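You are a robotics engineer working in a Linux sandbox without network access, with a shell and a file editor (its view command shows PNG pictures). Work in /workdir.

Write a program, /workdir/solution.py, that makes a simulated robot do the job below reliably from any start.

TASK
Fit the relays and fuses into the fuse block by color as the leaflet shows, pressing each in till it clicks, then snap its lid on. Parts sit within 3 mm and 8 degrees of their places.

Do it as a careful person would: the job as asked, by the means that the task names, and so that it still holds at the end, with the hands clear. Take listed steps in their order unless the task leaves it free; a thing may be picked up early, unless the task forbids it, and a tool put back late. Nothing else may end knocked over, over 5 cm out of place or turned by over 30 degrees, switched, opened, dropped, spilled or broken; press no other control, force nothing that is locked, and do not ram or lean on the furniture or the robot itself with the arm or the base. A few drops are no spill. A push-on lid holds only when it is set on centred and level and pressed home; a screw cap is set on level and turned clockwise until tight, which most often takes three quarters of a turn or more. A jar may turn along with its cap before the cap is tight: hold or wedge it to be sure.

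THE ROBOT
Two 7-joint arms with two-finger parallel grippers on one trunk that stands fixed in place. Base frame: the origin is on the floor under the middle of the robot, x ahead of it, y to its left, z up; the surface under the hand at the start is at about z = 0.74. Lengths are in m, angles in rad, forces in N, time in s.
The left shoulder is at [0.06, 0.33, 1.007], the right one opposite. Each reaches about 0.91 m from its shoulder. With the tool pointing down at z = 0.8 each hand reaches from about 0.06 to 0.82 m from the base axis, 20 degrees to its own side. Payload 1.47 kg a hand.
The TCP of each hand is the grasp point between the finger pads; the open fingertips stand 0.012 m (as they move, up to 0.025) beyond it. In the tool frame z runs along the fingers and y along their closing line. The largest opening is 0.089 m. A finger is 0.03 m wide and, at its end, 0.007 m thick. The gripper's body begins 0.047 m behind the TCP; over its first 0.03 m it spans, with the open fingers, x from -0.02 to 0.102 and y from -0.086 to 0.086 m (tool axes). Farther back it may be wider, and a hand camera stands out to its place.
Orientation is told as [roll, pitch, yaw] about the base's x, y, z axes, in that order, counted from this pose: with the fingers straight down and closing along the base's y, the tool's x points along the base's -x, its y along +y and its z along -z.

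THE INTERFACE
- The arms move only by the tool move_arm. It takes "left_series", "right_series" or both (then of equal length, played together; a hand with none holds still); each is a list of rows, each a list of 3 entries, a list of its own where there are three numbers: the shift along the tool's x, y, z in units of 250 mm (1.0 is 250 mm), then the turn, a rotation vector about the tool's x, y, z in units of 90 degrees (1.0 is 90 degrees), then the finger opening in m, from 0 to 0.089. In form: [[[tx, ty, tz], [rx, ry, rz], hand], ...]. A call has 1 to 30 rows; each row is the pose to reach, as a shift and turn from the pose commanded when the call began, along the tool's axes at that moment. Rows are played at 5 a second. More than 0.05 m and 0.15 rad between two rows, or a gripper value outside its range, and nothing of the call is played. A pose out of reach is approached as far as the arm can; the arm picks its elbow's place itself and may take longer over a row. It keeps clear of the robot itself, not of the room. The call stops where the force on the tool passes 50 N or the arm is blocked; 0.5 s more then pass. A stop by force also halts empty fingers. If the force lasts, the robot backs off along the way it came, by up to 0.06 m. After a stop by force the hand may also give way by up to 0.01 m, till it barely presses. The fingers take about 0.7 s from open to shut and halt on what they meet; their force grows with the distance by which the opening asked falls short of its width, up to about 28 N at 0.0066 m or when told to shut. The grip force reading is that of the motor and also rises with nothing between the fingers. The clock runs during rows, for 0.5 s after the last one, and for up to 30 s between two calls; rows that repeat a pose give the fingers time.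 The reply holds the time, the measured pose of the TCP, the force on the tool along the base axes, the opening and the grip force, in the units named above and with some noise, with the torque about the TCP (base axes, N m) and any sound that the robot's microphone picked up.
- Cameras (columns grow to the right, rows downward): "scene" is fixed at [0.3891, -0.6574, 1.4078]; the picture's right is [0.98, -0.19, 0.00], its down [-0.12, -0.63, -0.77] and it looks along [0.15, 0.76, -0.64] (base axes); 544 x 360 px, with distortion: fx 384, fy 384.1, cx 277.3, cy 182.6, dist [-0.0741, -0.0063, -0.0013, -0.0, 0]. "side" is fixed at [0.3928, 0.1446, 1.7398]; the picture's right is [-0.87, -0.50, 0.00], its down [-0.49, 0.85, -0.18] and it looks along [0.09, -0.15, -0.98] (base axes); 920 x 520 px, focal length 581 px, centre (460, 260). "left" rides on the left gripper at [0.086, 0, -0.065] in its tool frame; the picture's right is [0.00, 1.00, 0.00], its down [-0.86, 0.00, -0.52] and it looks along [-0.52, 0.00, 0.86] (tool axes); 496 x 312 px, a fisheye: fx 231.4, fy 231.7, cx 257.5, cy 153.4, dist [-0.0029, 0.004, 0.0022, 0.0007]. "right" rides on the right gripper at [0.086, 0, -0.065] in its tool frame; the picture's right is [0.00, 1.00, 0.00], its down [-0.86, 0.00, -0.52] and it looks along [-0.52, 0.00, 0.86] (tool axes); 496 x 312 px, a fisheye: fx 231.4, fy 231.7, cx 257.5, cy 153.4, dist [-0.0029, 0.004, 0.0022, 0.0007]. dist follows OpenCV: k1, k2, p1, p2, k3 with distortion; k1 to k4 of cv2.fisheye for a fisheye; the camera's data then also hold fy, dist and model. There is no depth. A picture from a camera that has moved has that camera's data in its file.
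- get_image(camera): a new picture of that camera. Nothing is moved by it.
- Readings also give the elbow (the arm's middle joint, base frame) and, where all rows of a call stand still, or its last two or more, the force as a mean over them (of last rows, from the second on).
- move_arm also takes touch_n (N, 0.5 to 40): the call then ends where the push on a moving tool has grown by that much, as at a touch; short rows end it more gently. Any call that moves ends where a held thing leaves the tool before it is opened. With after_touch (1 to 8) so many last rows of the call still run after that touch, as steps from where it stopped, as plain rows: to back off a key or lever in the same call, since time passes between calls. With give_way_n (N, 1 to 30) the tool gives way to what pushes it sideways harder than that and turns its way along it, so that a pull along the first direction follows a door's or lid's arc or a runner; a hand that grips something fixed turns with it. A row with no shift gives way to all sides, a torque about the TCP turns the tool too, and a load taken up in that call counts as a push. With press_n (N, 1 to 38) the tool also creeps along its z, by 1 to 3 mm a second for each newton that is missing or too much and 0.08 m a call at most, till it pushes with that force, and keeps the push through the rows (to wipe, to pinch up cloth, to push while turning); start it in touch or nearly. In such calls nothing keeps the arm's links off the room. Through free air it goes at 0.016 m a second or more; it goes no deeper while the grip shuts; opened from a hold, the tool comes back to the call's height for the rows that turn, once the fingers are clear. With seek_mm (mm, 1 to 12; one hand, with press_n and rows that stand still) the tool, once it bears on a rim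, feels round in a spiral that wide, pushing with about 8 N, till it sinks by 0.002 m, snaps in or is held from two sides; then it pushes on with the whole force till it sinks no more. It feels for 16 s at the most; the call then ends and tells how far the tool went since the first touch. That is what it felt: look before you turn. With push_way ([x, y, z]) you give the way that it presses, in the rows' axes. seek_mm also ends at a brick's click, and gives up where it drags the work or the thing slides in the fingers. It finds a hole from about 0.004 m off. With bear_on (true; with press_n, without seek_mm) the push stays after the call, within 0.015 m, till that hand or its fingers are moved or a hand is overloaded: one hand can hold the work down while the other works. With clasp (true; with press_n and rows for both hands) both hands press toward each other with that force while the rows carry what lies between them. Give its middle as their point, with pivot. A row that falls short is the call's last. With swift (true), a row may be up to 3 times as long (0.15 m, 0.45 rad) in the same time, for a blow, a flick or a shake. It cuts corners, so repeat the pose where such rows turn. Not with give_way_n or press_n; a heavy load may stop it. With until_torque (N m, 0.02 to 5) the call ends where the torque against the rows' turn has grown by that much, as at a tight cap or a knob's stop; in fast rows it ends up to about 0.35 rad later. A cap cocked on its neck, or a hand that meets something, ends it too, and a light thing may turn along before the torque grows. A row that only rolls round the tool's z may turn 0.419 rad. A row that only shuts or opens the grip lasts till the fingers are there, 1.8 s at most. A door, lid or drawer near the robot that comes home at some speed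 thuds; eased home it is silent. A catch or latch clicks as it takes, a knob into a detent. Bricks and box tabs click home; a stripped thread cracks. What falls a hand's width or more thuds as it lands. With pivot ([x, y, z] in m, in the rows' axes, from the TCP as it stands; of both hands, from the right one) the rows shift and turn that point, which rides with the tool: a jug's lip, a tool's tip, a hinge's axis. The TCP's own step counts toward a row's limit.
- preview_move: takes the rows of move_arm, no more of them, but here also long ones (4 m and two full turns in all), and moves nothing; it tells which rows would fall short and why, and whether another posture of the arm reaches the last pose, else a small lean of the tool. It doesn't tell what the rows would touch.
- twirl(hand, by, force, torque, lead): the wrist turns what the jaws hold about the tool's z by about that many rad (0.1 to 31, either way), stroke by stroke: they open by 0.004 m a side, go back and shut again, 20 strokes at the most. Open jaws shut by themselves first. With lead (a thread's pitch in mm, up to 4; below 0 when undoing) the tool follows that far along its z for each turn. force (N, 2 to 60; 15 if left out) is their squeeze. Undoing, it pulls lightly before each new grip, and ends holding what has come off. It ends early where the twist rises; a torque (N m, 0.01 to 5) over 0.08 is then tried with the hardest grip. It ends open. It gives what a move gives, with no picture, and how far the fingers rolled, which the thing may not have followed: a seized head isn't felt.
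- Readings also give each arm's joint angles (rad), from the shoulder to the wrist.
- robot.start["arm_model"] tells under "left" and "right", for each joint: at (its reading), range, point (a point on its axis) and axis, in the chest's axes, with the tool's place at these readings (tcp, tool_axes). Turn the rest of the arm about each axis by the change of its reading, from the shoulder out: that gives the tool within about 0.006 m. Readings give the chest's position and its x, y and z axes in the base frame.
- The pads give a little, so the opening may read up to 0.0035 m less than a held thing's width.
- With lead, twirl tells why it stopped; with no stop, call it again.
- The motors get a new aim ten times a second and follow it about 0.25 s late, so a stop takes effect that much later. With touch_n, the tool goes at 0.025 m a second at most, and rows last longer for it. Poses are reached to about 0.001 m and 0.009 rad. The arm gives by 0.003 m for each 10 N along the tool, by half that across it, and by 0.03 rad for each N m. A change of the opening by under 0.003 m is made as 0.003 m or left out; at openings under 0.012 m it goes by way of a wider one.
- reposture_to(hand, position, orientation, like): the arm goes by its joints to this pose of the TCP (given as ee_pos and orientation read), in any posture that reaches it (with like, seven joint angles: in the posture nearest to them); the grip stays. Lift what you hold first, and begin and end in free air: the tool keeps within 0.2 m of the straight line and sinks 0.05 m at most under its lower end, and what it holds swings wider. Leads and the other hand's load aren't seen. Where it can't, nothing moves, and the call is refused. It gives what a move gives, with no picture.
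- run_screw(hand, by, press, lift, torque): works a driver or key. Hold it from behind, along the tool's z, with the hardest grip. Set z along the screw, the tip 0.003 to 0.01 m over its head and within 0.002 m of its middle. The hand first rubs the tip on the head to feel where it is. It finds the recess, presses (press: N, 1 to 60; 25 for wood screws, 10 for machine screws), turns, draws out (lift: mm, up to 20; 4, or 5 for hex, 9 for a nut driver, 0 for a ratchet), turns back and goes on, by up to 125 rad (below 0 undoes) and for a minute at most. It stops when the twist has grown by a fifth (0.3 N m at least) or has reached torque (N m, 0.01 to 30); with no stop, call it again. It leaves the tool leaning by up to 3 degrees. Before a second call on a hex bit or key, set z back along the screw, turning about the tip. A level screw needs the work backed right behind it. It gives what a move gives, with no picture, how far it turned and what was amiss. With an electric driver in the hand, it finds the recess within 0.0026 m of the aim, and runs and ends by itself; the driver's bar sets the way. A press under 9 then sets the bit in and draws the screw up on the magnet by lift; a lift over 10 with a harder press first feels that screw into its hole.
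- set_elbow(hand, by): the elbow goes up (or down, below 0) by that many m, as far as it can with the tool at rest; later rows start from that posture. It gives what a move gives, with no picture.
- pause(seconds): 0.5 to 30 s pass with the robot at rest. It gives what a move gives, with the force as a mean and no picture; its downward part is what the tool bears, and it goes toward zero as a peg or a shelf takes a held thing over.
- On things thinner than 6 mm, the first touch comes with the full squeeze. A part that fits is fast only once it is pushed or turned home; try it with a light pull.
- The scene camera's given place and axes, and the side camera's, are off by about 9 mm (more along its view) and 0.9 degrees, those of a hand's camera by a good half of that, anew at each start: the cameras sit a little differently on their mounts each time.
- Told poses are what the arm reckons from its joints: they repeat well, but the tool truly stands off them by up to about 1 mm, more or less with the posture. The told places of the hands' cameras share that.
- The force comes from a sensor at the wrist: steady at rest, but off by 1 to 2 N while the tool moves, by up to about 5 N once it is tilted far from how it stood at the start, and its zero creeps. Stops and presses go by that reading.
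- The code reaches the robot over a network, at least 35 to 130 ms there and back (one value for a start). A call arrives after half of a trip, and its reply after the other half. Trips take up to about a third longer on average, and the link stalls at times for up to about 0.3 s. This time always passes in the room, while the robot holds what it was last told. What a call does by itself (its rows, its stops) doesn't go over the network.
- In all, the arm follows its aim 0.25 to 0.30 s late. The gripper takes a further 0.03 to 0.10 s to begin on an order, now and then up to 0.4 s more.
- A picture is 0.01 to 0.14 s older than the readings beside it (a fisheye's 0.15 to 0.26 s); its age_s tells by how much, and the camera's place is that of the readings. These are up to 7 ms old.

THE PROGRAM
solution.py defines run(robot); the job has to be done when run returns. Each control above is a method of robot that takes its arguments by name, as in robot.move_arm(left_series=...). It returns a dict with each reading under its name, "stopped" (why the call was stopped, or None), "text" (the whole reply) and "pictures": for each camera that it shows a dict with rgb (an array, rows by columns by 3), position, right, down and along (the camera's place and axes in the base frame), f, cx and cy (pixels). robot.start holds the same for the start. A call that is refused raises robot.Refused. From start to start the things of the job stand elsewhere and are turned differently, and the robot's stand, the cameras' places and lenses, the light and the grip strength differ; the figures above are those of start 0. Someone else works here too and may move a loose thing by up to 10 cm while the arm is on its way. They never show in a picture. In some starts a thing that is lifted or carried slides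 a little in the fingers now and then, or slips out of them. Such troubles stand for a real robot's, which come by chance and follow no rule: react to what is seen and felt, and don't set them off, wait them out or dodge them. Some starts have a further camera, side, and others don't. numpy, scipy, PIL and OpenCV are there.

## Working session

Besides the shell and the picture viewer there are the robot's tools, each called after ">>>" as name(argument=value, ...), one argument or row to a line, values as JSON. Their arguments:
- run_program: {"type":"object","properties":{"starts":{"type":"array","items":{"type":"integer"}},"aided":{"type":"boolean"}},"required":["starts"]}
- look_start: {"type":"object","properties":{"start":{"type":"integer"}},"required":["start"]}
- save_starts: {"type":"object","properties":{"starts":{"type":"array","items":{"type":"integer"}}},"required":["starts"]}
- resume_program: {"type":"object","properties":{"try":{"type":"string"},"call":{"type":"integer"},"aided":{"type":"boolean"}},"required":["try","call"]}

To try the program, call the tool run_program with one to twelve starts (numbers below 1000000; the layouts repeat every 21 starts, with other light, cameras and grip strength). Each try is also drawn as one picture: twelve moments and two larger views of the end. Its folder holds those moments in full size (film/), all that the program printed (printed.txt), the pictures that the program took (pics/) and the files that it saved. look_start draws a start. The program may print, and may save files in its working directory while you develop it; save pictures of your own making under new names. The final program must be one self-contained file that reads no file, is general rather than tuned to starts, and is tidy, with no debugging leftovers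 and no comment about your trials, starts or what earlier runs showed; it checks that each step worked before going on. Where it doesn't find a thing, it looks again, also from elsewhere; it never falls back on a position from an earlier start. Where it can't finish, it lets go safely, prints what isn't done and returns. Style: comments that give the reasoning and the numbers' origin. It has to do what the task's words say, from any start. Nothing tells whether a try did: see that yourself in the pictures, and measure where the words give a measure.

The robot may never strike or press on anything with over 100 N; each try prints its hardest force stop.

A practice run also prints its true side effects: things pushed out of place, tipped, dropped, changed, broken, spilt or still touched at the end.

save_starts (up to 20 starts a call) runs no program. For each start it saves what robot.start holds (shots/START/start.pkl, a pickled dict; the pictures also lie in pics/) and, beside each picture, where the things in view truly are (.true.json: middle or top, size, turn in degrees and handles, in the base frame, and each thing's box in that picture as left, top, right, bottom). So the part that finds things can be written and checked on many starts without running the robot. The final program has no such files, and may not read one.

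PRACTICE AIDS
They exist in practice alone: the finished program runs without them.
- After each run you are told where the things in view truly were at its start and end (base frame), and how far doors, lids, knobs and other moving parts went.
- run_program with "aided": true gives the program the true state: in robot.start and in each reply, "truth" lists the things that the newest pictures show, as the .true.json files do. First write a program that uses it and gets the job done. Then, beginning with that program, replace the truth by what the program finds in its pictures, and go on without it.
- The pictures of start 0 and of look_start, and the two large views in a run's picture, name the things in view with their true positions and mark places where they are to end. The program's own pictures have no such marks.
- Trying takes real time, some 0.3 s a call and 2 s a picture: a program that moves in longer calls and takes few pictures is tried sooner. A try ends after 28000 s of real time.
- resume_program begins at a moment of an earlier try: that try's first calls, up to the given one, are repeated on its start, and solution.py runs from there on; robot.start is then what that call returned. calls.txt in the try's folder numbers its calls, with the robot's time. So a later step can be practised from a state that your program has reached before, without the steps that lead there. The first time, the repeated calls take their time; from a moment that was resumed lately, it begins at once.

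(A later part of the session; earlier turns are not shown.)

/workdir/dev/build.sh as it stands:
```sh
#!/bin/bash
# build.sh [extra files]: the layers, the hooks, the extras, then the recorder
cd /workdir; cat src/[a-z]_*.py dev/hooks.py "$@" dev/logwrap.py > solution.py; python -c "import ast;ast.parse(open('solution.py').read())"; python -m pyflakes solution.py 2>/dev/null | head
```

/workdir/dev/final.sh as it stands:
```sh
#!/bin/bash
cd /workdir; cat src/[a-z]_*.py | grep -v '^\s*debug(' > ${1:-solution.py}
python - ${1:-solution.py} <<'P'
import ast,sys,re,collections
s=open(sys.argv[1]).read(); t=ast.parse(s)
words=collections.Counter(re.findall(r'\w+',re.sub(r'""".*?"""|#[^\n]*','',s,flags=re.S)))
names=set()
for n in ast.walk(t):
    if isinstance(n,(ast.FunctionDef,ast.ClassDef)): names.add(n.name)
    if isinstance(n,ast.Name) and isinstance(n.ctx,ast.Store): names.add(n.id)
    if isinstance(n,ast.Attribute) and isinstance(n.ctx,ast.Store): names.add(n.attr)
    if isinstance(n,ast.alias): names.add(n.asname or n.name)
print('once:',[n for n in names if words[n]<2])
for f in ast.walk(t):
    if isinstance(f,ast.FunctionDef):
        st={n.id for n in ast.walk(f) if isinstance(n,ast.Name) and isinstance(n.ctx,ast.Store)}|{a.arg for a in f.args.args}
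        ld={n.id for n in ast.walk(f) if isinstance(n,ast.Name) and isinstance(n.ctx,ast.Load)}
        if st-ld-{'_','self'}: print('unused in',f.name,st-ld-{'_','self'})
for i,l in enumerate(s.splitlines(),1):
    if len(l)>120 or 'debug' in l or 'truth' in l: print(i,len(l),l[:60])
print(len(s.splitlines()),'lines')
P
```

```bash
cd /workdir && dev/final.sh && cp solution.py dev/final_039.py && sed -n 1,60p solution.py
```

```text
once: ['run']
unused in plan {'layer'}
2302 lines
"""Fits the relays and fuses into the fuse block as the leaflet shows, then snaps its lid on.

1. Looking round. The hand cameras find the block and calibrate themselves on its sockets. Models
   of the parts, the lid, the holder strips and the leaflet are then fitted to views from all round.
2. Fitting. A part can only be pushed home when it is held by its head. One that stands in a strip
   is taken so at once; one that lies is picked up by one hand and passed to the other. Where there
   is no room for that, it is first slid clear or laid on a free spot.
3. Closing. The lid is measured in the hand, set on and pressed home.

Each step is checked: a place by a last look, a hold by the jaws' opening, a seat by its click.
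Whatever has been moved or has slipped from the fingers is searched for anew.
"""

import contextlib
import functools
import itertools
import re

import cv2
import numpy as np
from scipy.ndimage import gaussian_filter
from scipy.optimize import least_squares
from scipy.spatial.transform import Rotation

MM = 1e-3
HANDS = ("left", "right")
SIDE = {"left": 1.0, "right": -1.0}
OTHER = {"left": "right", "right": "left"}
EX, EY, EZ = np.eye(3)


# ---------------------------------------------------------------- geometry
# A pose is a 4 x 4 matrix; most helpers also take stacks of them.

def pose(p=(0, 0, 0), R=None):
    p = np.asarray(p, float)
    R = np.eye(3) if R is None else np.asarray(R, float)
    T = np.zeros(np.broadcast_shapes(p.shape[:-1], R.shape[:-2]) + (4, 4))
    T[..., :3, :3], T[..., :3, 3], T[..., 3, 3] = R, p, 1
    return T


def turn(vector):
    return Rotation.from_rotvec(vector).as_matrix()


def yawed(angle):
    return turn(np.multiply.outer(angle, EZ))


def unit(v):
    return v / np.maximum(np.linalg.norm(v, axis=-1, keepdims=True), 1e-12)


def inv(T):
    return np.linalg.inv(T)


def apply(T, points):
    return points @ np.swapaxes(T[..., :3, :3], -1, -2) + T[..., None, :3, 3]
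```

>>> run_program(
  starts=[121,122,123,124,125,126,127,128],
)

```text
start 121: the program ran to its end; ended at 1742 s after 1072 calls; force stops 0; side effects: none; picture: runs/039_start121/film.png
truly, at the start (base frame, m): red fuse middle [0.685, 0.357, 0.744], turned 145.0 degrees; yellow fuse middle [0.591, 0.377, 0.744], turned -66.0 degrees; blue fuse middle [0.737, 0.34, 0.744], turned -166.0 degrees; green fuse middle [0.549, 0.338, 0.744], turned -124.0 degrees; brown fuse middle [0.471, 0.275, 0.744], turned 73.0 degrees; orange fuse middle [0.63, 0.377, 0.744], turned -177.0 degrees; white fuse middle [0.832, 0.354, 0.744], turned -143.0 degrees; black relay middle [0.701, -0.125, 0.764], turned 0.0 degrees; grey relay middle [0.473, 0.028, 0.754], turned -69.0 degrees; black relay middle [0.447, -0.047, 0.754], turned 28.0 degrees; purple relay middle [0.759, -0.068, 0.748], turned -68.0 degrees; teal relay middle [0.645, -0.069, 0.748], turned 62.0 degrees; fuse block lid middle [0.716, 0.089, 0.767], turned -88.0 degrees; decoy wing middle [0.516, 0.65, 0.759], turned 180.0 degrees; spacer sleeve middle [0.553, -0.34, 0.751], turned -90.0 degrees; carbon drag washer middle [0.63, -0.343, 0.761], turned -90.0 degrees
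truly, at the end (base frame, m): red fuse middle [0.561, 0.164, 0.776], turned 90.0 degrees; yellow fuse middle [0.561, 0.136, 0.776], turned 90.0 degrees; blue fuse middle [0.561, 0.108, 0.775], turned 90.0 degrees; green fuse middle [0.561, 0.08, 0.775], turned 90.0 degrees; brown fuse middle [0.561, 0.052, 0.775], turned 90.0 degrees; orange fuse middle [0.561, 0.024, 0.776], turned 90.0 degrees; white fuse middle [0.561, -0.004, 0.775], turned 90.0 degrees; black relay middle [0.615, 0.07, 0.777], turned -90.0 degrees; grey relay middle [0.615, 0.116, 0.777], turned -90.0 degrees; black relay middle [0.615, 0.162, 0.777], turned -90.0 degrees; purple relay middle [0.615, 0.028, 0.777], turned -91.0 degrees; teal relay middle [0.615, -0.008, 0.777], turned 90.0 degrees; fuse block lid middle [0.59, 0.08, 0.791], turned -90.0 degrees; main gear middle [0.553, -0.415, 0.744], turned -90.0 degrees; spacer sleeve middle [0.553, -0.34, 0.751], turned -90.0 degrees; decoy wing middle [0.516, 0.65, 0.759], turned 180.0 degrees
grey part: too little of its head is free for the other hand
grey part: too little of its head is free for the other hand
grey part: too little of its head is free for the other hand
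grey part: too little of its head is free for the other hand
grey part: it slipped out of the right hand
grey part: it slipped out of the left hand
black part: the black one is not where it was
yellow part: the left hand was stopped on its way: stopped in row 10 (left hand): the held thing left the tool; the commanded pose is now the measured one
All parts are fitted and the lid is snapped on.

start 122: the program ran to its end; ended at 1299 s after 827 calls; force stops 0; side effects: none; picture: runs/039_start122/film.png
truly, at the start (base frame, m): red fuse middle [0.672, 0.135, 0.744], turned -62.0 degrees; yellow fuse middle [0.529, 0.117, 0.749], turned 101.0 degrees; blue fuse middle [0.713, 0.185, 0.762], turned 0.0 degrees; green fuse middle [0.553, 0.185, 0.762], turned 0.0 degrees; brown fuse middle [0.372, 0.08, 0.744], turned 11.0 degrees; orange fuse middle [0.608, 0.134, 0.744], turned -51.0 degrees; white fuse middle [0.773, 0.228, 0.744], turned 63.0 degrees; black relay middle [0.626, -0.171, 0.754], turned -153.0 degrees; grey relay middle [0.633, -0.287, 0.754], turned 179.0 degrees; black relay middle [0.375, -0.063, 0.754], turned 76.0 degrees; purple relay middle [0.718, -0.17, 0.748], turned 163.0 degrees; teal relay middle [0.561, -0.29, 0.748], turned -65.0 degrees; fuse block lid middle [0.694, -0.013, 0.767], turned -85.0 degrees; spacer sleeve middle [0.503, -0.44, 0.751], turned -90.0 degrees; carbon drag washer middle [0.58, -0.443, 0.761], turned -90.0 degrees
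truly, at the end (base frame, m): red fuse middle [0.511, 0.064, 0.775], turned -90.0 degrees; yellow fuse middle [0.511, 0.036, 0.775], turned -90.0 degrees; blue fuse middle [0.511, 0.008, 0.775], turned 90.0 degrees; green fuse middle [0.511, -0.02, 0.775], turned 90.0 degrees; brown fuse middle [0.511, -0.048, 0.775], turned 90.0 degrees; orange fuse middle [0.511, -0.076, 0.775], turned -90.0 degrees; white fuse middle [0.511, -0.104, 0.775], turned 90.0 degrees; black relay middle [0.565, -0.03, 0.777], turned 90.0 degrees; grey relay middle [0.565, 0.016, 0.777], turned -90.0 degrees; black relay middle [0.565, 0.062, 0.777], turned -90.0 degrees; purple relay middle [0.565, -0.072, 0.777], turned -90.0 degrees; teal relay middle [0.565, -0.108, 0.777], turned -90.0 degrees; fuse block lid middle [0.54, -0.02, 0.791], turned -90.0 degrees; spacer sleeve middle [0.503, -0.44, 0.751], turned -90.0 degrees; decoy wing middle [0.466, 0.55, 0.759], turned -180.0 degrees; main gear middle [0.503, -0.515, 0.744], turned -90.0 degrees
All parts are fitted and the lid is snapped on.

start 123: the program ran to its end; ended at 1242 s after 785 calls; force stops 0; side effects: none; picture: runs/039_start123/film.png
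truly, at the start (base frame, m): red fuse middle [0.632, 0.244, 0.744], turned -86.0 degrees; yellow fuse middle [0.555, 0.217, 0.748], turned 27.0 degrees; blue fuse middle [0.681, 0.353, 0.744], turned -28.0 degrees; green fuse middle [0.572, 0.353, 0.744], turned 7.0 degrees; brown fuse middle [0.427, 0.211, 0.744], turned 33.0 degrees; orange fuse middle [0.593, 0.285, 0.762], turned 0.0 degrees; white fuse middle [0.739, 0.346, 0.744], turned -93.0 degrees; black relay middle [0.599, -0.075, 0.754], turned 45.0 degrees; grey relay middle [0.535, -0.125, 0.764], turned 0.0 degrees; black relay middle [0.396, -0.065, 0.754], turned -54.0 degrees; purple relay middle [0.716, -0.206, 0.748], turned 67.0 degrees; teal relay middle [0.593, -0.125, 0.764], turned 0.0 degrees; fuse block lid middle [0.684, 0.086, 0.767], turned -86.0 degrees; spacer sleeve middle [0.503, -0.34, 0.751], turned -90.0 degrees; carbon drag washer middle [0.58, -0.343, 0.761], turned -90.0 degrees; knurled handle nut middle [0.658, -0.335, 0.746], turned -90.0 degrees
truly, at the end (base frame, m): red fuse middle [0.511, 0.164, 0.775], turned 90.0 degrees; yellow fuse middle [0.511, 0.136, 0.775], turned 90.0 degrees; blue fuse middle [0.511, 0.108, 0.775], turned 90.0 degrees; green fuse middle [0.511, 0.08, 0.775], turned 90.0 degrees; brown fuse middle [0.511, 0.052, 0.775], turned 90.0 degrees; orange fuse middle [0.511, 0.024, 0.775], turned 90.0 degrees; white fuse middle [0.511, -0.004, 0.775], turned 90.0 degrees; black relay middle [0.565, 0.07, 0.777], turned -90.0 degrees; grey relay middle [0.565, 0.116, 0.777], turned -90.0 degrees; black relay middle [0.565, 0.162, 0.777], turned -90.0 degrees; purple relay middle [0.565, 0.028, 0.777], turned -90.0 degrees; teal relay middle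 [0.565, -0.008, 0.777], turned 90.0 degrees; fuse block lid middle [0.54, 0.08, 0.791], turned -90.0 degrees; main gear middle [0.503, -0.415, 0.744], turned -90.0 degrees; spacer sleeve middle [0.503, -0.34, 0.751], turned -90.0 degrees; steel drag washer middle [0.58, -0.407, 0.761], turned -90.0 degrees
All parts are fitted and the lid is snapped on.

start 124: the program ran to its end; ended at 1319 s after 813 calls; force stops 0; side effects: none; picture: runs/039_start124/film.png
truly, at the start (base frame, m): red fuse middle [0.664, 0.056, 0.744], turned -179.0 degrees; yellow fuse middle [0.525, 0.303, 0.744], turned 5.0 degrees; blue fuse middle [0.663, 0.287, 0.744], turned 41.0 degrees; green fuse middle [0.634, 0.184, 0.744], turned 111.0 degrees; brown fuse middle [0.42, 0.131, 0.744], turned -48.0 degrees; orange fuse middle [0.643, 0.235, 0.762], turned 0.0 degrees; white fuse middle [0.753, 0.181, 0.744], turned 50.0 degrees; black relay middle [0.613, -0.231, 0.754], turned 154.0 degrees; grey relay middle [0.479, -0.03, 0.754], turned 56.0 degrees; black relay middle [0.415, -0.107, 0.754], turned 127.0 degrees; purple relay middle [0.77, -0.133, 0.748], turned -46.0 degrees; teal relay middle [0.657, -0.103, 0.748], turned 1.0 degrees; fuse block lid middle [0.754, 0.027, 0.767], turned -89.0 degrees; spacer sleeve middle [0.553, -0.39, 0.751], turned -90.0 degrees; carbon drag washer middle [0.63, -0.393, 0.761], turned -90.0 degrees; main gear middle [0.553, -0.465, 0.744], turned -90.0 degrees
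truly, at the end (base frame, m): red fuse middle [0.561, 0.114, 0.775], turned -90.0 degrees; yellow fuse middle [0.561, 0.086, 0.775], turned 90.0 degrees; blue fuse middle [0.561, 0.058, 0.775], turned 89.0 degrees; green fuse middle [0.561, 0.03, 0.775], turned -90.0 degrees; brown fuse middle [0.561, 0.002, 0.775], turned 90.0 degrees; orange fuse middle [0.561, -0.026, 0.775], turned 90.0 degrees; white fuse middle [0.561, -0.054, 0.775], turned -90.0 degrees; black relay middle [0.615, 0.02, 0.777], turned -90.0 degrees; grey relay middle [0.615, 0.066, 0.777], turned -90.0 degrees; black relay middle [0.615, 0.112, 0.777], turned -90.0 degrees; purple relay middle [0.615, -0.022, 0.777], turned -90.0 degrees; teal relay middle [0.615, -0.058, 0.777], turned -91.0 degrees; fuse block lid middle [0.59, 0.03, 0.791], turned -90.0 degrees; main gear middle [0.553, -0.465, 0.744], turned -90.0 degrees; spacer sleeve middle [0.553, -0.39, 0.751], turned -90.0 degrees; decoy wing middle [0.516, 0.6, 0.759], turned -180.0 degrees
yellow part: the fingers got no proper hold
All parts are fitted and the lid is snapped on.

start 125: the program ran to its end; ended at 1498 s after 920 calls; force stops 0; side effects: none; picture: runs/039_start125/film.png
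truly, at the start (base frame, m): red fuse middle [0.668, 0.245, 0.744], turned 97.0 degrees; yellow fuse middle [0.523, 0.118, 0.748], turned 90.0 degrees; blue fuse middle [0.652, 0.107, 0.744], turned 40.0 degrees; green fuse middle [0.551, 0.141, 0.744], turned 154.0 degrees; brown fuse middle [0.349, 0.053, 0.744], turned 153.0 degrees; orange fuse middle [0.565, 0.235, 0.744], turned -14.0 degrees; white fuse middle [0.722, 0.113, 0.744], turned -39.0 degrees; black relay middle [0.622, -0.353, 0.754], turned 176.0 degrees; grey relay middle [0.535, -0.225, 0.764], turned 0.0 degrees; black relay middle [0.565, -0.283, 0.754], turned 0.0 degrees; purple relay middle [0.704, -0.343, 0.748], turned -164.0 degrees; teal relay middle [0.6, -0.164, 0.748], turned 23.0 degrees; fuse block lid middle [0.706, -0.057, 0.767], turned -86.0 degrees; spacer sleeve middle [0.503, -0.44, 0.751], turned -90.0 degrees; carbon drag washer middle [0.58, -0.443, 0.761], turned -90.0 degrees; knurled handle nut middle [0.658, -0.435, 0.746], turned -90.0 degrees
truly, at the end (base frame, m): red fuse middle [0.511, 0.064, 0.775], turned 90.0 degrees; yellow fuse middle [0.511, 0.036, 0.775], turned -90.0 degrees; blue fuse middle [0.511, 0.008, 0.776], turned 90.0 degrees; green fuse middle [0.511, -0.02, 0.775], turned -90.0 degrees; brown fuse middle [0.511, -0.048, 0.776], turned -90.0 degrees; orange fuse middle [0.511, -0.076, 0.775], turned -90.0 degrees; white fuse middle [0.511, -0.104, 0.775], turned 90.0 degrees; black relay middle [0.565, -0.03, 0.777], turned -90.0 degrees; grey relay middle [0.565, 0.016, 0.777], turned -90.0 degrees; black relay middle [0.565, 0.062, 0.777], turned -90.0 degrees; purple relay middle [0.565, -0.072, 0.777], turned -90.0 degrees; teal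 relay middle [0.565, -0.108, 0.777], turned -90.0 degrees; fuse block lid middle [0.54, -0.02, 0.791], turned -90.0 degrees; decoy wing middle [0.466, 0.55, 0.759], turned 180.0 degrees; spacer sleeve middle [0.503, -0.44, 0.751], turned -90.0 degrees; main gear middle [0.503, -0.515, 0.744], turned -90.0 degrees
black part: it slipped out of the right hand
green part: it slipped out of the right hand
yellow part: it slipped out of the left hand
All parts are fitted and the lid is snapped on.

start 126: the program ran to its end; ended at 1297 s after 788 calls; force stops 0; side effects: none; picture: runs/039_start126/film.png
truly, at the start (base frame, m): red fuse middle [0.633, 0.235, 0.762], turned 0.0 degrees; yellow fuse middle [0.455, 0.097, 0.744], turned 133.0 degrees; blue fuse middle [0.647, 0.313, 0.744], turned 99.0 degrees; green fuse middle [0.553, 0.235, 0.762], turned 0.0 degrees; brown fuse middle [0.332, 0.065, 0.744], turned 141.0 degrees; orange fuse middle [0.611, 0.163, 0.744], turned 48.0 degrees; white fuse middle [0.728, 0.181, 0.744], turned -176.0 degrees; black relay middle [0.672, -0.282, 0.754], turned -45.0 degrees; grey relay middle [0.577, -0.293, 0.754], turned -8.0 degrees; black relay middle [0.506, -0.249, 0.754], turned -10.0 degrees; purple relay middle [0.735, -0.245, 0.748], turned 6.0 degrees; teal relay middle [0.449, -0.034, 0.748], turned -111.0 degrees; fuse block lid middle [0.7, 0.03, 0.767], turned -90.0 degrees
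truly, at the end (base frame, m): red fuse middle [0.511, 0.114, 0.775], turned 90.0 degrees; yellow fuse middle [0.511, 0.086, 0.775], turned -90.0 degrees; blue fuse middle [0.511, 0.058, 0.775], turned 90.0 degrees; green fuse middle [0.511, 0.03, 0.775], turned 90.0 degrees; brown fuse middle [0.511, 0.002, 0.775], turned -90.0 degrees; orange fuse middle [0.511, -0.026, 0.775], turned -90.0 degrees; white fuse middle [0.511, -0.054, 0.775], turned -90.0 degrees; black relay middle [0.565, 0.02, 0.777], turned -90.0 degrees; grey relay middle [0.565, 0.066, 0.777], turned -90.0 degrees; black relay middle [0.565, 0.112, 0.777], turned -90.0 degrees; purple relay middle [0.565, -0.022, 0.777], turned -90.0 degrees; fuse block lid middle [0.54, 0.03, 0.791], turned -90.0 degrees; spacer sleeve middle [0.503, -0.39, 0.751], turned -90.0 degrees; main gear middle [0.503, -0.465, 0.744], turned -90.0 degrees; decoy wing middle [0.466, 0.6, 0.759], turned -180.0 degrees; steel drag washer middle [0.58, -0.457, 0.761], turned -90.0 degrees
black part: the fingers got no proper hold
white part: the left hand was stopped on its way: stopped in row 6 (left hand): the held thing left the tool; the commanded pose is now the measured one
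All parts are fitted and the lid is snapped on.

start 127: the program ran to its end; ended at 1526 s after 927 calls; force stops 0; side effects: none; picture: runs/039_start127/film.png
truly, at the start (base frame, m): red fuse middle [0.697, 0.196, 0.744], turned 168.0 degrees; yellow fuse middle [0.404, 0.098, 0.744], turned 19.0 degrees; blue fuse middle [0.755, 0.189, 0.744], turned 65.0 degrees; green fuse middle [0.524, 0.164, 0.748], turned 151.0 degrees; brown fuse middle [0.312, 0.131, 0.744], turned -169.0 degrees; orange fuse middle [0.613, 0.127, 0.744], turned -62.0 degrees; white fuse middle [0.639, 0.188, 0.744], turned -102.0 degrees; black relay middle [0.612, -0.275, 0.754], turned 87.0 degrees; grey relay middle [0.47, -0.249, 0.754], turned -162.0 degrees; black relay middle [0.343, -0.165, 0.754], turned 43.0 degrees; purple relay middle [0.757, -0.263, 0.748], turned 2.0 degrees; teal relay middle [0.633, -0.211, 0.748], turned 6.0 degrees; fuse block lid middle [0.7, 0.03, 0.767], turned -90.0 degrees; spacer sleeve middle [0.503, -0.39, 0.751], turned -90.0 degrees; carbon drag washer middle [0.58, -0.393, 0.761], turned -90.0 degrees; knurled handle nut middle [0.658, -0.385, 0.746], turned -90.0 degrees
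truly, at the end (base frame, m): red fuse middle [0.511, 0.114, 0.775], turned 90.0 degrees; yellow fuse middle [0.511, 0.086, 0.775], turned 90.0 degrees; blue fuse middle [0.511, 0.058, 0.775], turned -90.0 degrees; green fuse middle [0.511, 0.03, 0.775], turned -90.0 degrees; brown fuse middle [0.511, 0.002, 0.775], turned 90.0 degrees; orange fuse middle [0.511, -0.026, 0.775], turned -90.0 degrees; white fuse middle [0.511, -0.054, 0.775], turned 90.0 degrees; black relay middle [0.565, 0.02, 0.777], turned -90.0 degrees; black relay middle [0.565, 0.112, 0.777], turned 91.0 degrees; purple relay middle [0.565, -0.022, 0.777], turned -90.0 degrees; teal relay middle [0.565, -0.058, 0.777], turned 90.0 degrees; fuse block lid middle [0.54, 0.03, 0.791], turned -90.0 degrees; main gear middle [0.503, -0.465, 0.744], turned -90.0 degrees; spacer sleeve middle [0.503, -0.39, 0.751], turned -90.0 degrees; decoy wing middle [0.466, 0.6, 0.759], turned -180.0 degrees; steel drag washer middle [0.58, -0.457, 0.761], turned -90.0 degrees
black part: it slipped out of the right hand
red part: the fingers got no proper hold
All parts are fitted and the lid is snapped on.

start 128: the program ran to its end; ended at 1378 s after 882 calls; force stops 0; side effects: none; picture: runs/039_start128/film.png
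truly, at the start (base frame, m): red fuse middle [0.617, 0.141, 0.744], turned 133.0 degrees; yellow fuse middle [0.412, 0.053, 0.744], turned -37.0 degrees; blue fuse middle [0.775, 0.206, 0.744], turned 141.0 degrees; green fuse middle [0.533, 0.136, 0.744], turned -98.0 degrees; brown fuse middle [0.319, 0.049, 0.744], turned -61.0 degrees; orange fuse middle [0.594, 0.119, 0.744], turned -141.0 degrees; white fuse middle [0.726, 0.142, 0.744], turned 175.0 degrees; black relay middle [0.622, -0.174, 0.754], turned 130.0 degrees; grey relay middle [0.482, -0.295, 0.754], turned 172.0 degrees; black relay middle [0.413, -0.175, 0.754], turned -85.0 degrees; purple relay middle [0.727, -0.166, 0.748], turned -64.0 degrees; teal relay middle [0.472, -0.173, 0.748], turned 146.0 degrees; fuse block lid middle [0.7, -0.02, 0.767], turned -90.0 degrees; spacer sleeve middle [0.503, -0.44, 0.751], turned -90.0 degrees; carbon drag washer middle [0.58, -0.443, 0.761], turned -90.0 degrees
truly, at the end (base frame, m): red fuse middle [0.511, 0.064, 0.775], turned 90.0 degrees; yellow fuse middle [0.511, 0.036, 0.775], turned 90.0 degrees; blue fuse middle [0.511, 0.008, 0.775], turned -90.0 degrees; green fuse middle [0.511, -0.02, 0.775], turned 90.0 degrees; brown fuse middle [0.511, -0.048, 0.775], turned 90.0 degrees; orange fuse middle [0.511, -0.076, 0.775], turned -90.0 degrees; white fuse middle [0.511, -0.104, 0.775], turned 90.0 degrees; black relay middle [0.565, -0.03, 0.777], turned -90.0 degrees; grey relay middle [0.565, 0.016, 0.777], turned -90.0 degrees; black relay middle [0.565, 0.062, 0.777], turned -90.0 degrees; purple relay middle [0.565, -0.072, 0.777], turned -90.0 degrees; teal relay middle [0.566, -0.108, 0.777], turned -90.0 degrees; fuse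 block lid middle [0.54, -0.02, 0.791], turned -90.0 degrees; decoy wing middle [0.466, 0.55, 0.759], turned -180.0 degrees; spacer sleeve middle [0.503, -0.44, 0.751], turned -90.0 degrees; main gear middle [0.503, -0.515, 0.744], turned -90.0 degrees
green part: it slipped out of the left hand
All parts are fitted and the lid is snapped on.
```

```bash
cd /workdir; for s in 126 127; do ls runs/039_start$s/pics/*.png | tail -6; done; python - <<'E'
import cv2,glob,numpy as np
rows=[]
for s in (126,127):
    f=sorted(glob.glob(f'runs/039_start{s}/pics/*.png'))[-4:]
    rows.append(np.hstack([cv2.imread(x) for x in f]))
cv2.imwrite('/tmp/m.png',np.vstack(rows))
E
cat dev/frompics.py
```

```text
runs/039_start126/pics/778_right.png
runs/039_start126/pics/780_left.png
runs/039_start126/pics/802_left.png
runs/039_start126/pics/816_left.png
runs/039_start126/pics/819_right.png
runs/039_start126/pics/822_right.png
runs/039_start127/pics/927_left.png
runs/039_start127/pics/929_right.png
runs/039_start127/pics/950_left.png
runs/039_start127/pics/962_left.png
runs/039_start127/pics/965_right.png
runs/039_start127/pics/968_right.png
from replay import *
def picture(f):
    d=json.load(open(f.replace('.png','.json'))); d['rgb']=cv2.imread(f)[...,::-1].copy(); return d
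def pics(run,hand): return [picture(f) for f in sorted(glob.glob(f'/workdir/runs/{run}/pics/*_{hand}.png'),key=lambda f:int(f.split('/')[-1].split('_')[0]))]
```

View /tmp/m.png

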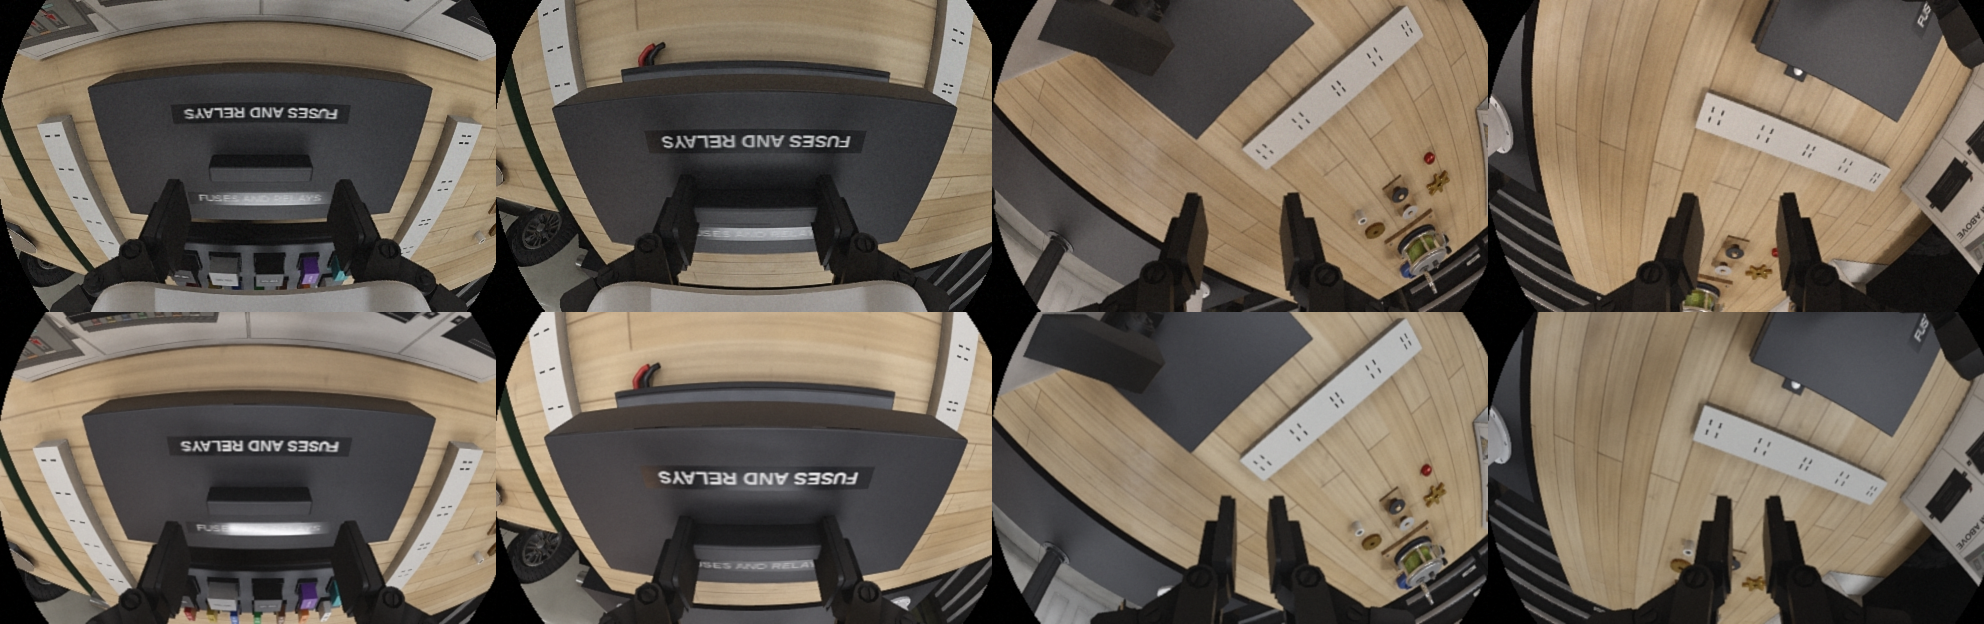

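```bash
cd /workdir; dev/build.sh; df -h /workdir | tail -1; cat src/f_fitting.py
```

```text
/dev/vda        252G  4.6G   77G   6% /


# ---------------------------------------------------------------- telling things by colour and outline

STUFFS = {"wood": WOOD, "paper": (186, 186, 185), "dark": (40, 40, 43), "metal": (150, 150, 147),
          **{kind: colour for kind, (_, colour) in KINDS.items()}}
# Colour space: log brightness, red against green and yellow against blue, all relative to the wood.
CELL_LOW, CELL_SIZE, CELLS = np.array([-2.2, -1.3, -1.4]), np.array([0.08, 0.03, 0.04]), (39, 87, 63)


def wood_colour(pixels):
    """The median colour of wood. Its red is the first to be overexposed and its blue the last."""
    brightest = pixels.max(1)
    sound = pixels[brightest <= max(250, np.percentile(brightest, 10))] + 1
    return np.median(sound / sound[:, 2:], 0) * np.median(pixels[:, 2])


def colour_cell(rgb):
    r, g, b = np.moveaxis(np.log((rgb + 8) / (WOOD + 8)), -1, 0)
    index = (np.stack([(r + g + b) / 3, r - g, (r + g) / 2 - b], -1) - CELL_LOW) / CELL_SIZE
    return np.ravel_multi_index(tuple(np.moveaxis(index.astype(int), -1, 0)), CELLS, mode="clip")


@functools.lru_cache(None)
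def colour_density(stuff, wood, shade):
    """How often a stuff shows each colour, from a simple model of the light.

    A face is either lit from above, with some glare off the lamps, or shaded and tinted by the wood.
    shade is the share of the latter. wood is how the camera sees the wood, which tells where it overexposes.
    """
    if stuff == "room":     # beyond the table any dull colour may show
        return sum(colour_density(name, wood, shade) for name in ("wood", "paper", "dark", "metal", "brown", "white"))
    if stuff == "print":
        return sum(colour_density(name, wood, shade) for name in STUFFS)
    rng, n = np.random.default_rng(0), 60000

    def scatter(median, spread):
        return median * np.exp(rng.normal(0, spread, (n, 1)))

    shaded = rng.random((n, 1)) < (0.12 if stuff == "wood" else shade)
    tint = (WOOD / WOOD.mean()) ** (2.2 * rng.random((n, 1)) * (0.3 if stuff == "wood" else 1))
    light = np.where(shaded, scatter(0.35, 0.7) * tint, scatter(0.95, 0.8 if stuff == "metal" else 0.3))
    glare = np.where(shaded, scatter(0.002, 1.0), scatter(0.012, 1.0 if stuff == "wood" else 1.7))
    rgb = 255 * ((np.array(STUFFS[stuff]) / 255) ** 2.2 * light + glare) ** (1 / 2.2)
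    if stuff != "wood":     # cameras differ in saturation, which also shifts the wood that all is measured by
        grey = rgb.mean(1, keepdims=True)
        rgb = grey * (rgb / grey) ** scatter(1, 0.12) * (WOOD / WOOD.mean()) ** rng.normal(0, 0.15, (n, 1))
    rgb = np.minimum(rgb, 255 * WOOD / wood * scatter(1, 0.05))
    counts = np.bincount(colour_cell(rgb), minlength=np.prod(CELLS)).reshape(CELLS) / n
    return (0.95 * gaussian_filter(counts, 0.7) + 0.05 * gaussian_filter(counts, 2.5)).ravel().astype(np.float32)


def bench_colour(views, block):
    """How the wood looks to one camera, whatever its cast: from the mostly bare table in front of the block."""
    patch = moved(block, -BLOCK_HEIGHT * EZ), np.arange(-200, -80, 4) * MM, np.arange(-120, 120, 4) * MM
    return wood_colour(np.vstack([view.rectified(view.rgb, *patch)[view.rectified(view.free(), *patch) > 0.99]
                                  for view in views]))


class Sight:
    """A view read against the things known to stand in it: pairs of box and stuff."""

    def __init__(self, view, known):
        self.view, self.known, self.pose = view, known, view.pose
        known = known + [(b, "dark") for b in placed(view.tool, hand_boxes(view.gap)[:7])]
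        depth, which = first_hit(self.pose[:3, 3], view.eye.rays[::2, ::2] @ self.pose[:3, :3].T,
                                 [b for b, _ in known])
        stuff = np.array([name for _, name in known] + ["room"])[which]
        self.depth = (view.full_size(np.minimum(depth, 9)) * view.eye.lit).astype(np.float32)
        # The wood is the measure of this picture's light. Grey things, 0.3 less warm, are left out.
        smooth = blurred(view.rgb, 0.7)
        table = smooth[::2, ::2][(stuff == "wood") & (depth < 0.6)]
        light = np.log((table + 1) / view.eye.wood)
        table = table[(np.abs(light[:, 0] - light[:, 2]) < 0.2) & (light[:, 1] > -0.8)]
        self.gain = (WOOD / (wood_colour(table) if len(table) > 1000 else view.eye.wood)).astype(np.float32)
        self.cell = colour_cell(smooth * self.gain).astype(np.int32)
        self.expected = sum(view.full_size(blurred((stuff == name).astype(np.float32), 1.0)) * self.density(name)
                            for name in set(stuff.ravel()))

    def locate(self, points):
        """The pixels of points, and what the view of each is worth: most if near and steep, 0 if hidden."""
        at, rays = self.view.project(points), self.pose[:3, 3] - points
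        distance = np.linalg.norm(rays, axis=-1)
        clear = lookup(self.depth, at) > distance - 4 * MM
        return at, clear * np.maximum(rays[..., 2], 0) / distance * (0.25 / np.maximum(distance, 0.1)) ** 2

    def density(self, stuff, shade=0.3):
        return colour_density(stuff, tuple(self.view.eye.wood), shade)[self.cell] + 2e-7

    def likeness(self, stuff):
        """From 1 where a pixel can only be this stuff to -1 where it can't be; 0 if it may be either."""
        own = self.density(stuff)
        ratio = own / (self.expected + 0.02 * np.maximum(self.density("print") - own, 0) + 2e-6)
        return np.tanh(np.log(ratio) / 2.5).astype(np.float32)

    @functools.lru_cache(60)    # what the fit of one part needs; all maps of all sights would take 200 MB
    def map(self, stuff, blur):
        return self.edges(blur) if stuff == "edges" else blurred(self.likeness(stuff), blur)

    def edges(self, blur):
        """The gradient's strength and way (as a doubled angle), over brightness and colour."""
        r, g, b = np.moveaxis(blurred(self.view.rgb, blur) * self.gain, -1, 0)
        down, across = np.gradient(np.dstack([(r + g + b) / 3, 1.2 * (r - g), 1.2 * ((r + g) / 2 - b)]), axis=(0, 1))
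        field = np.dstack([(across ** 2 - down ** 2).sum(-1), (2 * across * down).sum(-1)])
        return (field * blur / np.sqrt(np.linalg.norm(field, axis=-1, keepdims=True) * blur + 1e-6)).astype(np.float32)


class Outline:
    """Sample points on the faces and edges of a box, and of further boxes or thin plates on it."""

    def __init__(self, body, extras=(), extra_stuff=None, samples=4):
        self.body, self.extra_stuff = body, extra_stuff
        faces, edges = [], []
        for extra, (B, half) in [(False, body)] + [(True, b) for b in extras]:
            centre, n = B[:3, 3], 2 if extra else samples
            spots, axes = (2 * np.arange(n) + 1) / n - 1, np.diag(half)
            for k, (i, j) in enumerate(((1, 2), (0, 2), (0, 1))):
                if min(half[i], half[j]) > MM:
                    faces += [(centre + s * axes[k] + u * axes[i] + v * axes[j],
                               s * np.eye(3)[k] * 4 * half[i] * half[j] / n ** 2, extra)
                              for s in (-1, 1) for u in spots for v in spots]
                if half[k] > MM:
                    edges += [(centre + u * axes[k] + s * axes[i] + t * axes[j], np.eye(3)[k] * 2 * half[k] / n,
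                               s * np.eye(3)[i], t * np.eye(3)[j], extra)
                              for s in (-1, 1) for t in (-1, 1) for u in spots]
        self.points, self.areas, self.extra = [np.array(c, np.float32) for c in zip(*faces)]
        self.rims, self.lengths, self.side_a, self.side_b, self.extra_rim = [
            np.array(c, np.float32) for c in zip(*edges)]
        self.area = np.linalg.norm(self.areas[self.extra == 0], axis=1).sum() / 4    # mean silhouette
        self.length = 4 * np.sqrt(self.area)

    def evidence(self, sight, stuff, poses, blur):
        """For each pose: how well a thing of this stuff there explains the picture (about 1 if it is there).

        Faces count by their colour, edges by the gradient across them, and the silhouette also by
        the step in colour from inside to outside. What is hidden counts for nothing.
        """
        in_camera = (inv(sight.pose) @ poses).astype(np.float32)
        eye = inv(in_camera)[:, None, :3, 3]
        centre, half = self.body[0][:3, 3].astype(np.float32), self.body[1].astype(np.float32)

        def pixels(points):
            return sight.view.eye.project(apply(in_camera, points)).astype(np.float32)

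        def visible(points, at, extra):
            rays = eye - points
            clear = lookup(sight.depth, at) > np.linalg.norm(rays, axis=-1) - 2 * MM
            d = rays[:, extra > 0] + 1e-9
            mid, span = (centre - points[extra > 0]) / d, (half - 0.1 * MM) / np.abs(d)
            near, far = (mid - span).max(-1), (mid + span).min(-1)
            clear[:, extra > 0] &= (near > far) | (far < 0)
            return clear, unit(rays)

        def likeness(at, extra):
            value = lookup(sight.map(stuff, blur), at)
            value[:, extra > 0] = lookup(sight.map(self.extra_stuff or stuff, blur), at[:, extra > 0])
            return value

        at = pixels(self.points)
        clear, rays = visible(self.points, at, self.extra)
        region = (clear * np.maximum((rays * self.areas).sum(-1), 0) * likeness(at, self.extra)).sum(1)

        rays = unit(eye - self.rims)
        across = np.cross(self.lengths, rays)
        length = np.linalg.norm(across, axis=-1)
        step = 1.5 * blur * np.linalg.norm(eye, axis=-1) / sight.view.eye.focal[0]
        out = unit(across) * (np.sign((across * (self.side_a + self.side_b)).sum(-1)) * step)[..., None]
        inner, outer = pixels(self.rims - out), pixels(self.rims + out)
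        at, (u, v) = (inner + outer) / 2, np.moveaxis(unit(outer - inner), -1, 0)
        field = lookup(sight.map("edges", blur), at)
        sharp = np.log1p(np.maximum(field[..., 0] * (u * u - v * v) + field[..., 1] * 2 * u * v, 0) / 3) - 0.5
        a, b = (rays * self.side_a).sum(-1), (rays * self.side_b).sum(-1)
        silhouette, crease = a * b < 0, np.clip(np.minimum(a, b) / 0.25, 0, 1) * (self.extra_rim == 0)
        contrast = (likeness(inner, self.extra_rim) - likeness(outer, self.extra_rim)) / 2
        rim = (visible(self.rims, at, self.extra_rim)[0] * length
               * (silhouette * (0.7 * sharp + contrast) + 0.5 * crease * sharp)).sum(1)
        return 0.4 * region / self.area + 0.3 * rim / self.length

    def score(self, sights, stuff, poses, blur):
        """The mean evidence of the sights; the poses are taken in batches to spare memory."""
        return np.concatenate([np.mean([self.evidence(sight, stuff, poses[k:k + 200], blur) for sight in sights], 0)
                               for k in range(0, len(poses), 200)])

    def refine(self, sights, stuff, T, axes, spread, blur, tie=0.0, rounds=8):
        """Climbs to the best pose near T by ever smaller random steps. Returns (score, pose).

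        spread gives the size of the first steps along and about the given axes; 0 holds one fixed.
        tie is what a step of that size costs; it keeps what the pictures don't show from drifting.
        """
        rng = np.random.default_rng(0)
        frame = pose(apply(T, self.body[0][None, :3, 3])[0], axes)
        mean, size = np.zeros(6), np.array(spread, float)

        def rate(steps):
            poses = stepped(frame, steps) @ inv(frame) @ T
            cost = tie * ((steps / np.maximum(spread, 1e-9)) ** 2).sum(1)
            return self.score(sights, stuff, poses, blur) - cost, poses

        for _ in range(rounds):
            steps = mean + size * np.vstack([np.zeros(6), rng.normal(size=(16 * np.count_nonzero(spread), 6))])
            best = steps[np.argsort(-rate(steps)[0])[:len(steps) // 7]]
            mean, size = best.mean(0), 0.35 * size + 0.6 * best.std(0) + 0.3 * np.abs(best.mean(0) - mean)
        score, poses = rate(mean[None])
        return score[0], poses[0]


OUTLINES = {shape: Outline(shape.body, shape.blades, "metal") for shape in (FUSE, BIG_RELAY, SMALL_RELAY)}
OUTLINES[LID] = Outline(LID_BODY, [LID_HANDLE], samples=10)
STRIP_OUTLINE, LEAFLET_OUTLINE = Outline(STRIP_BOX, samples=10), Outline(LEAFLET_FACE, samples=16)
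```

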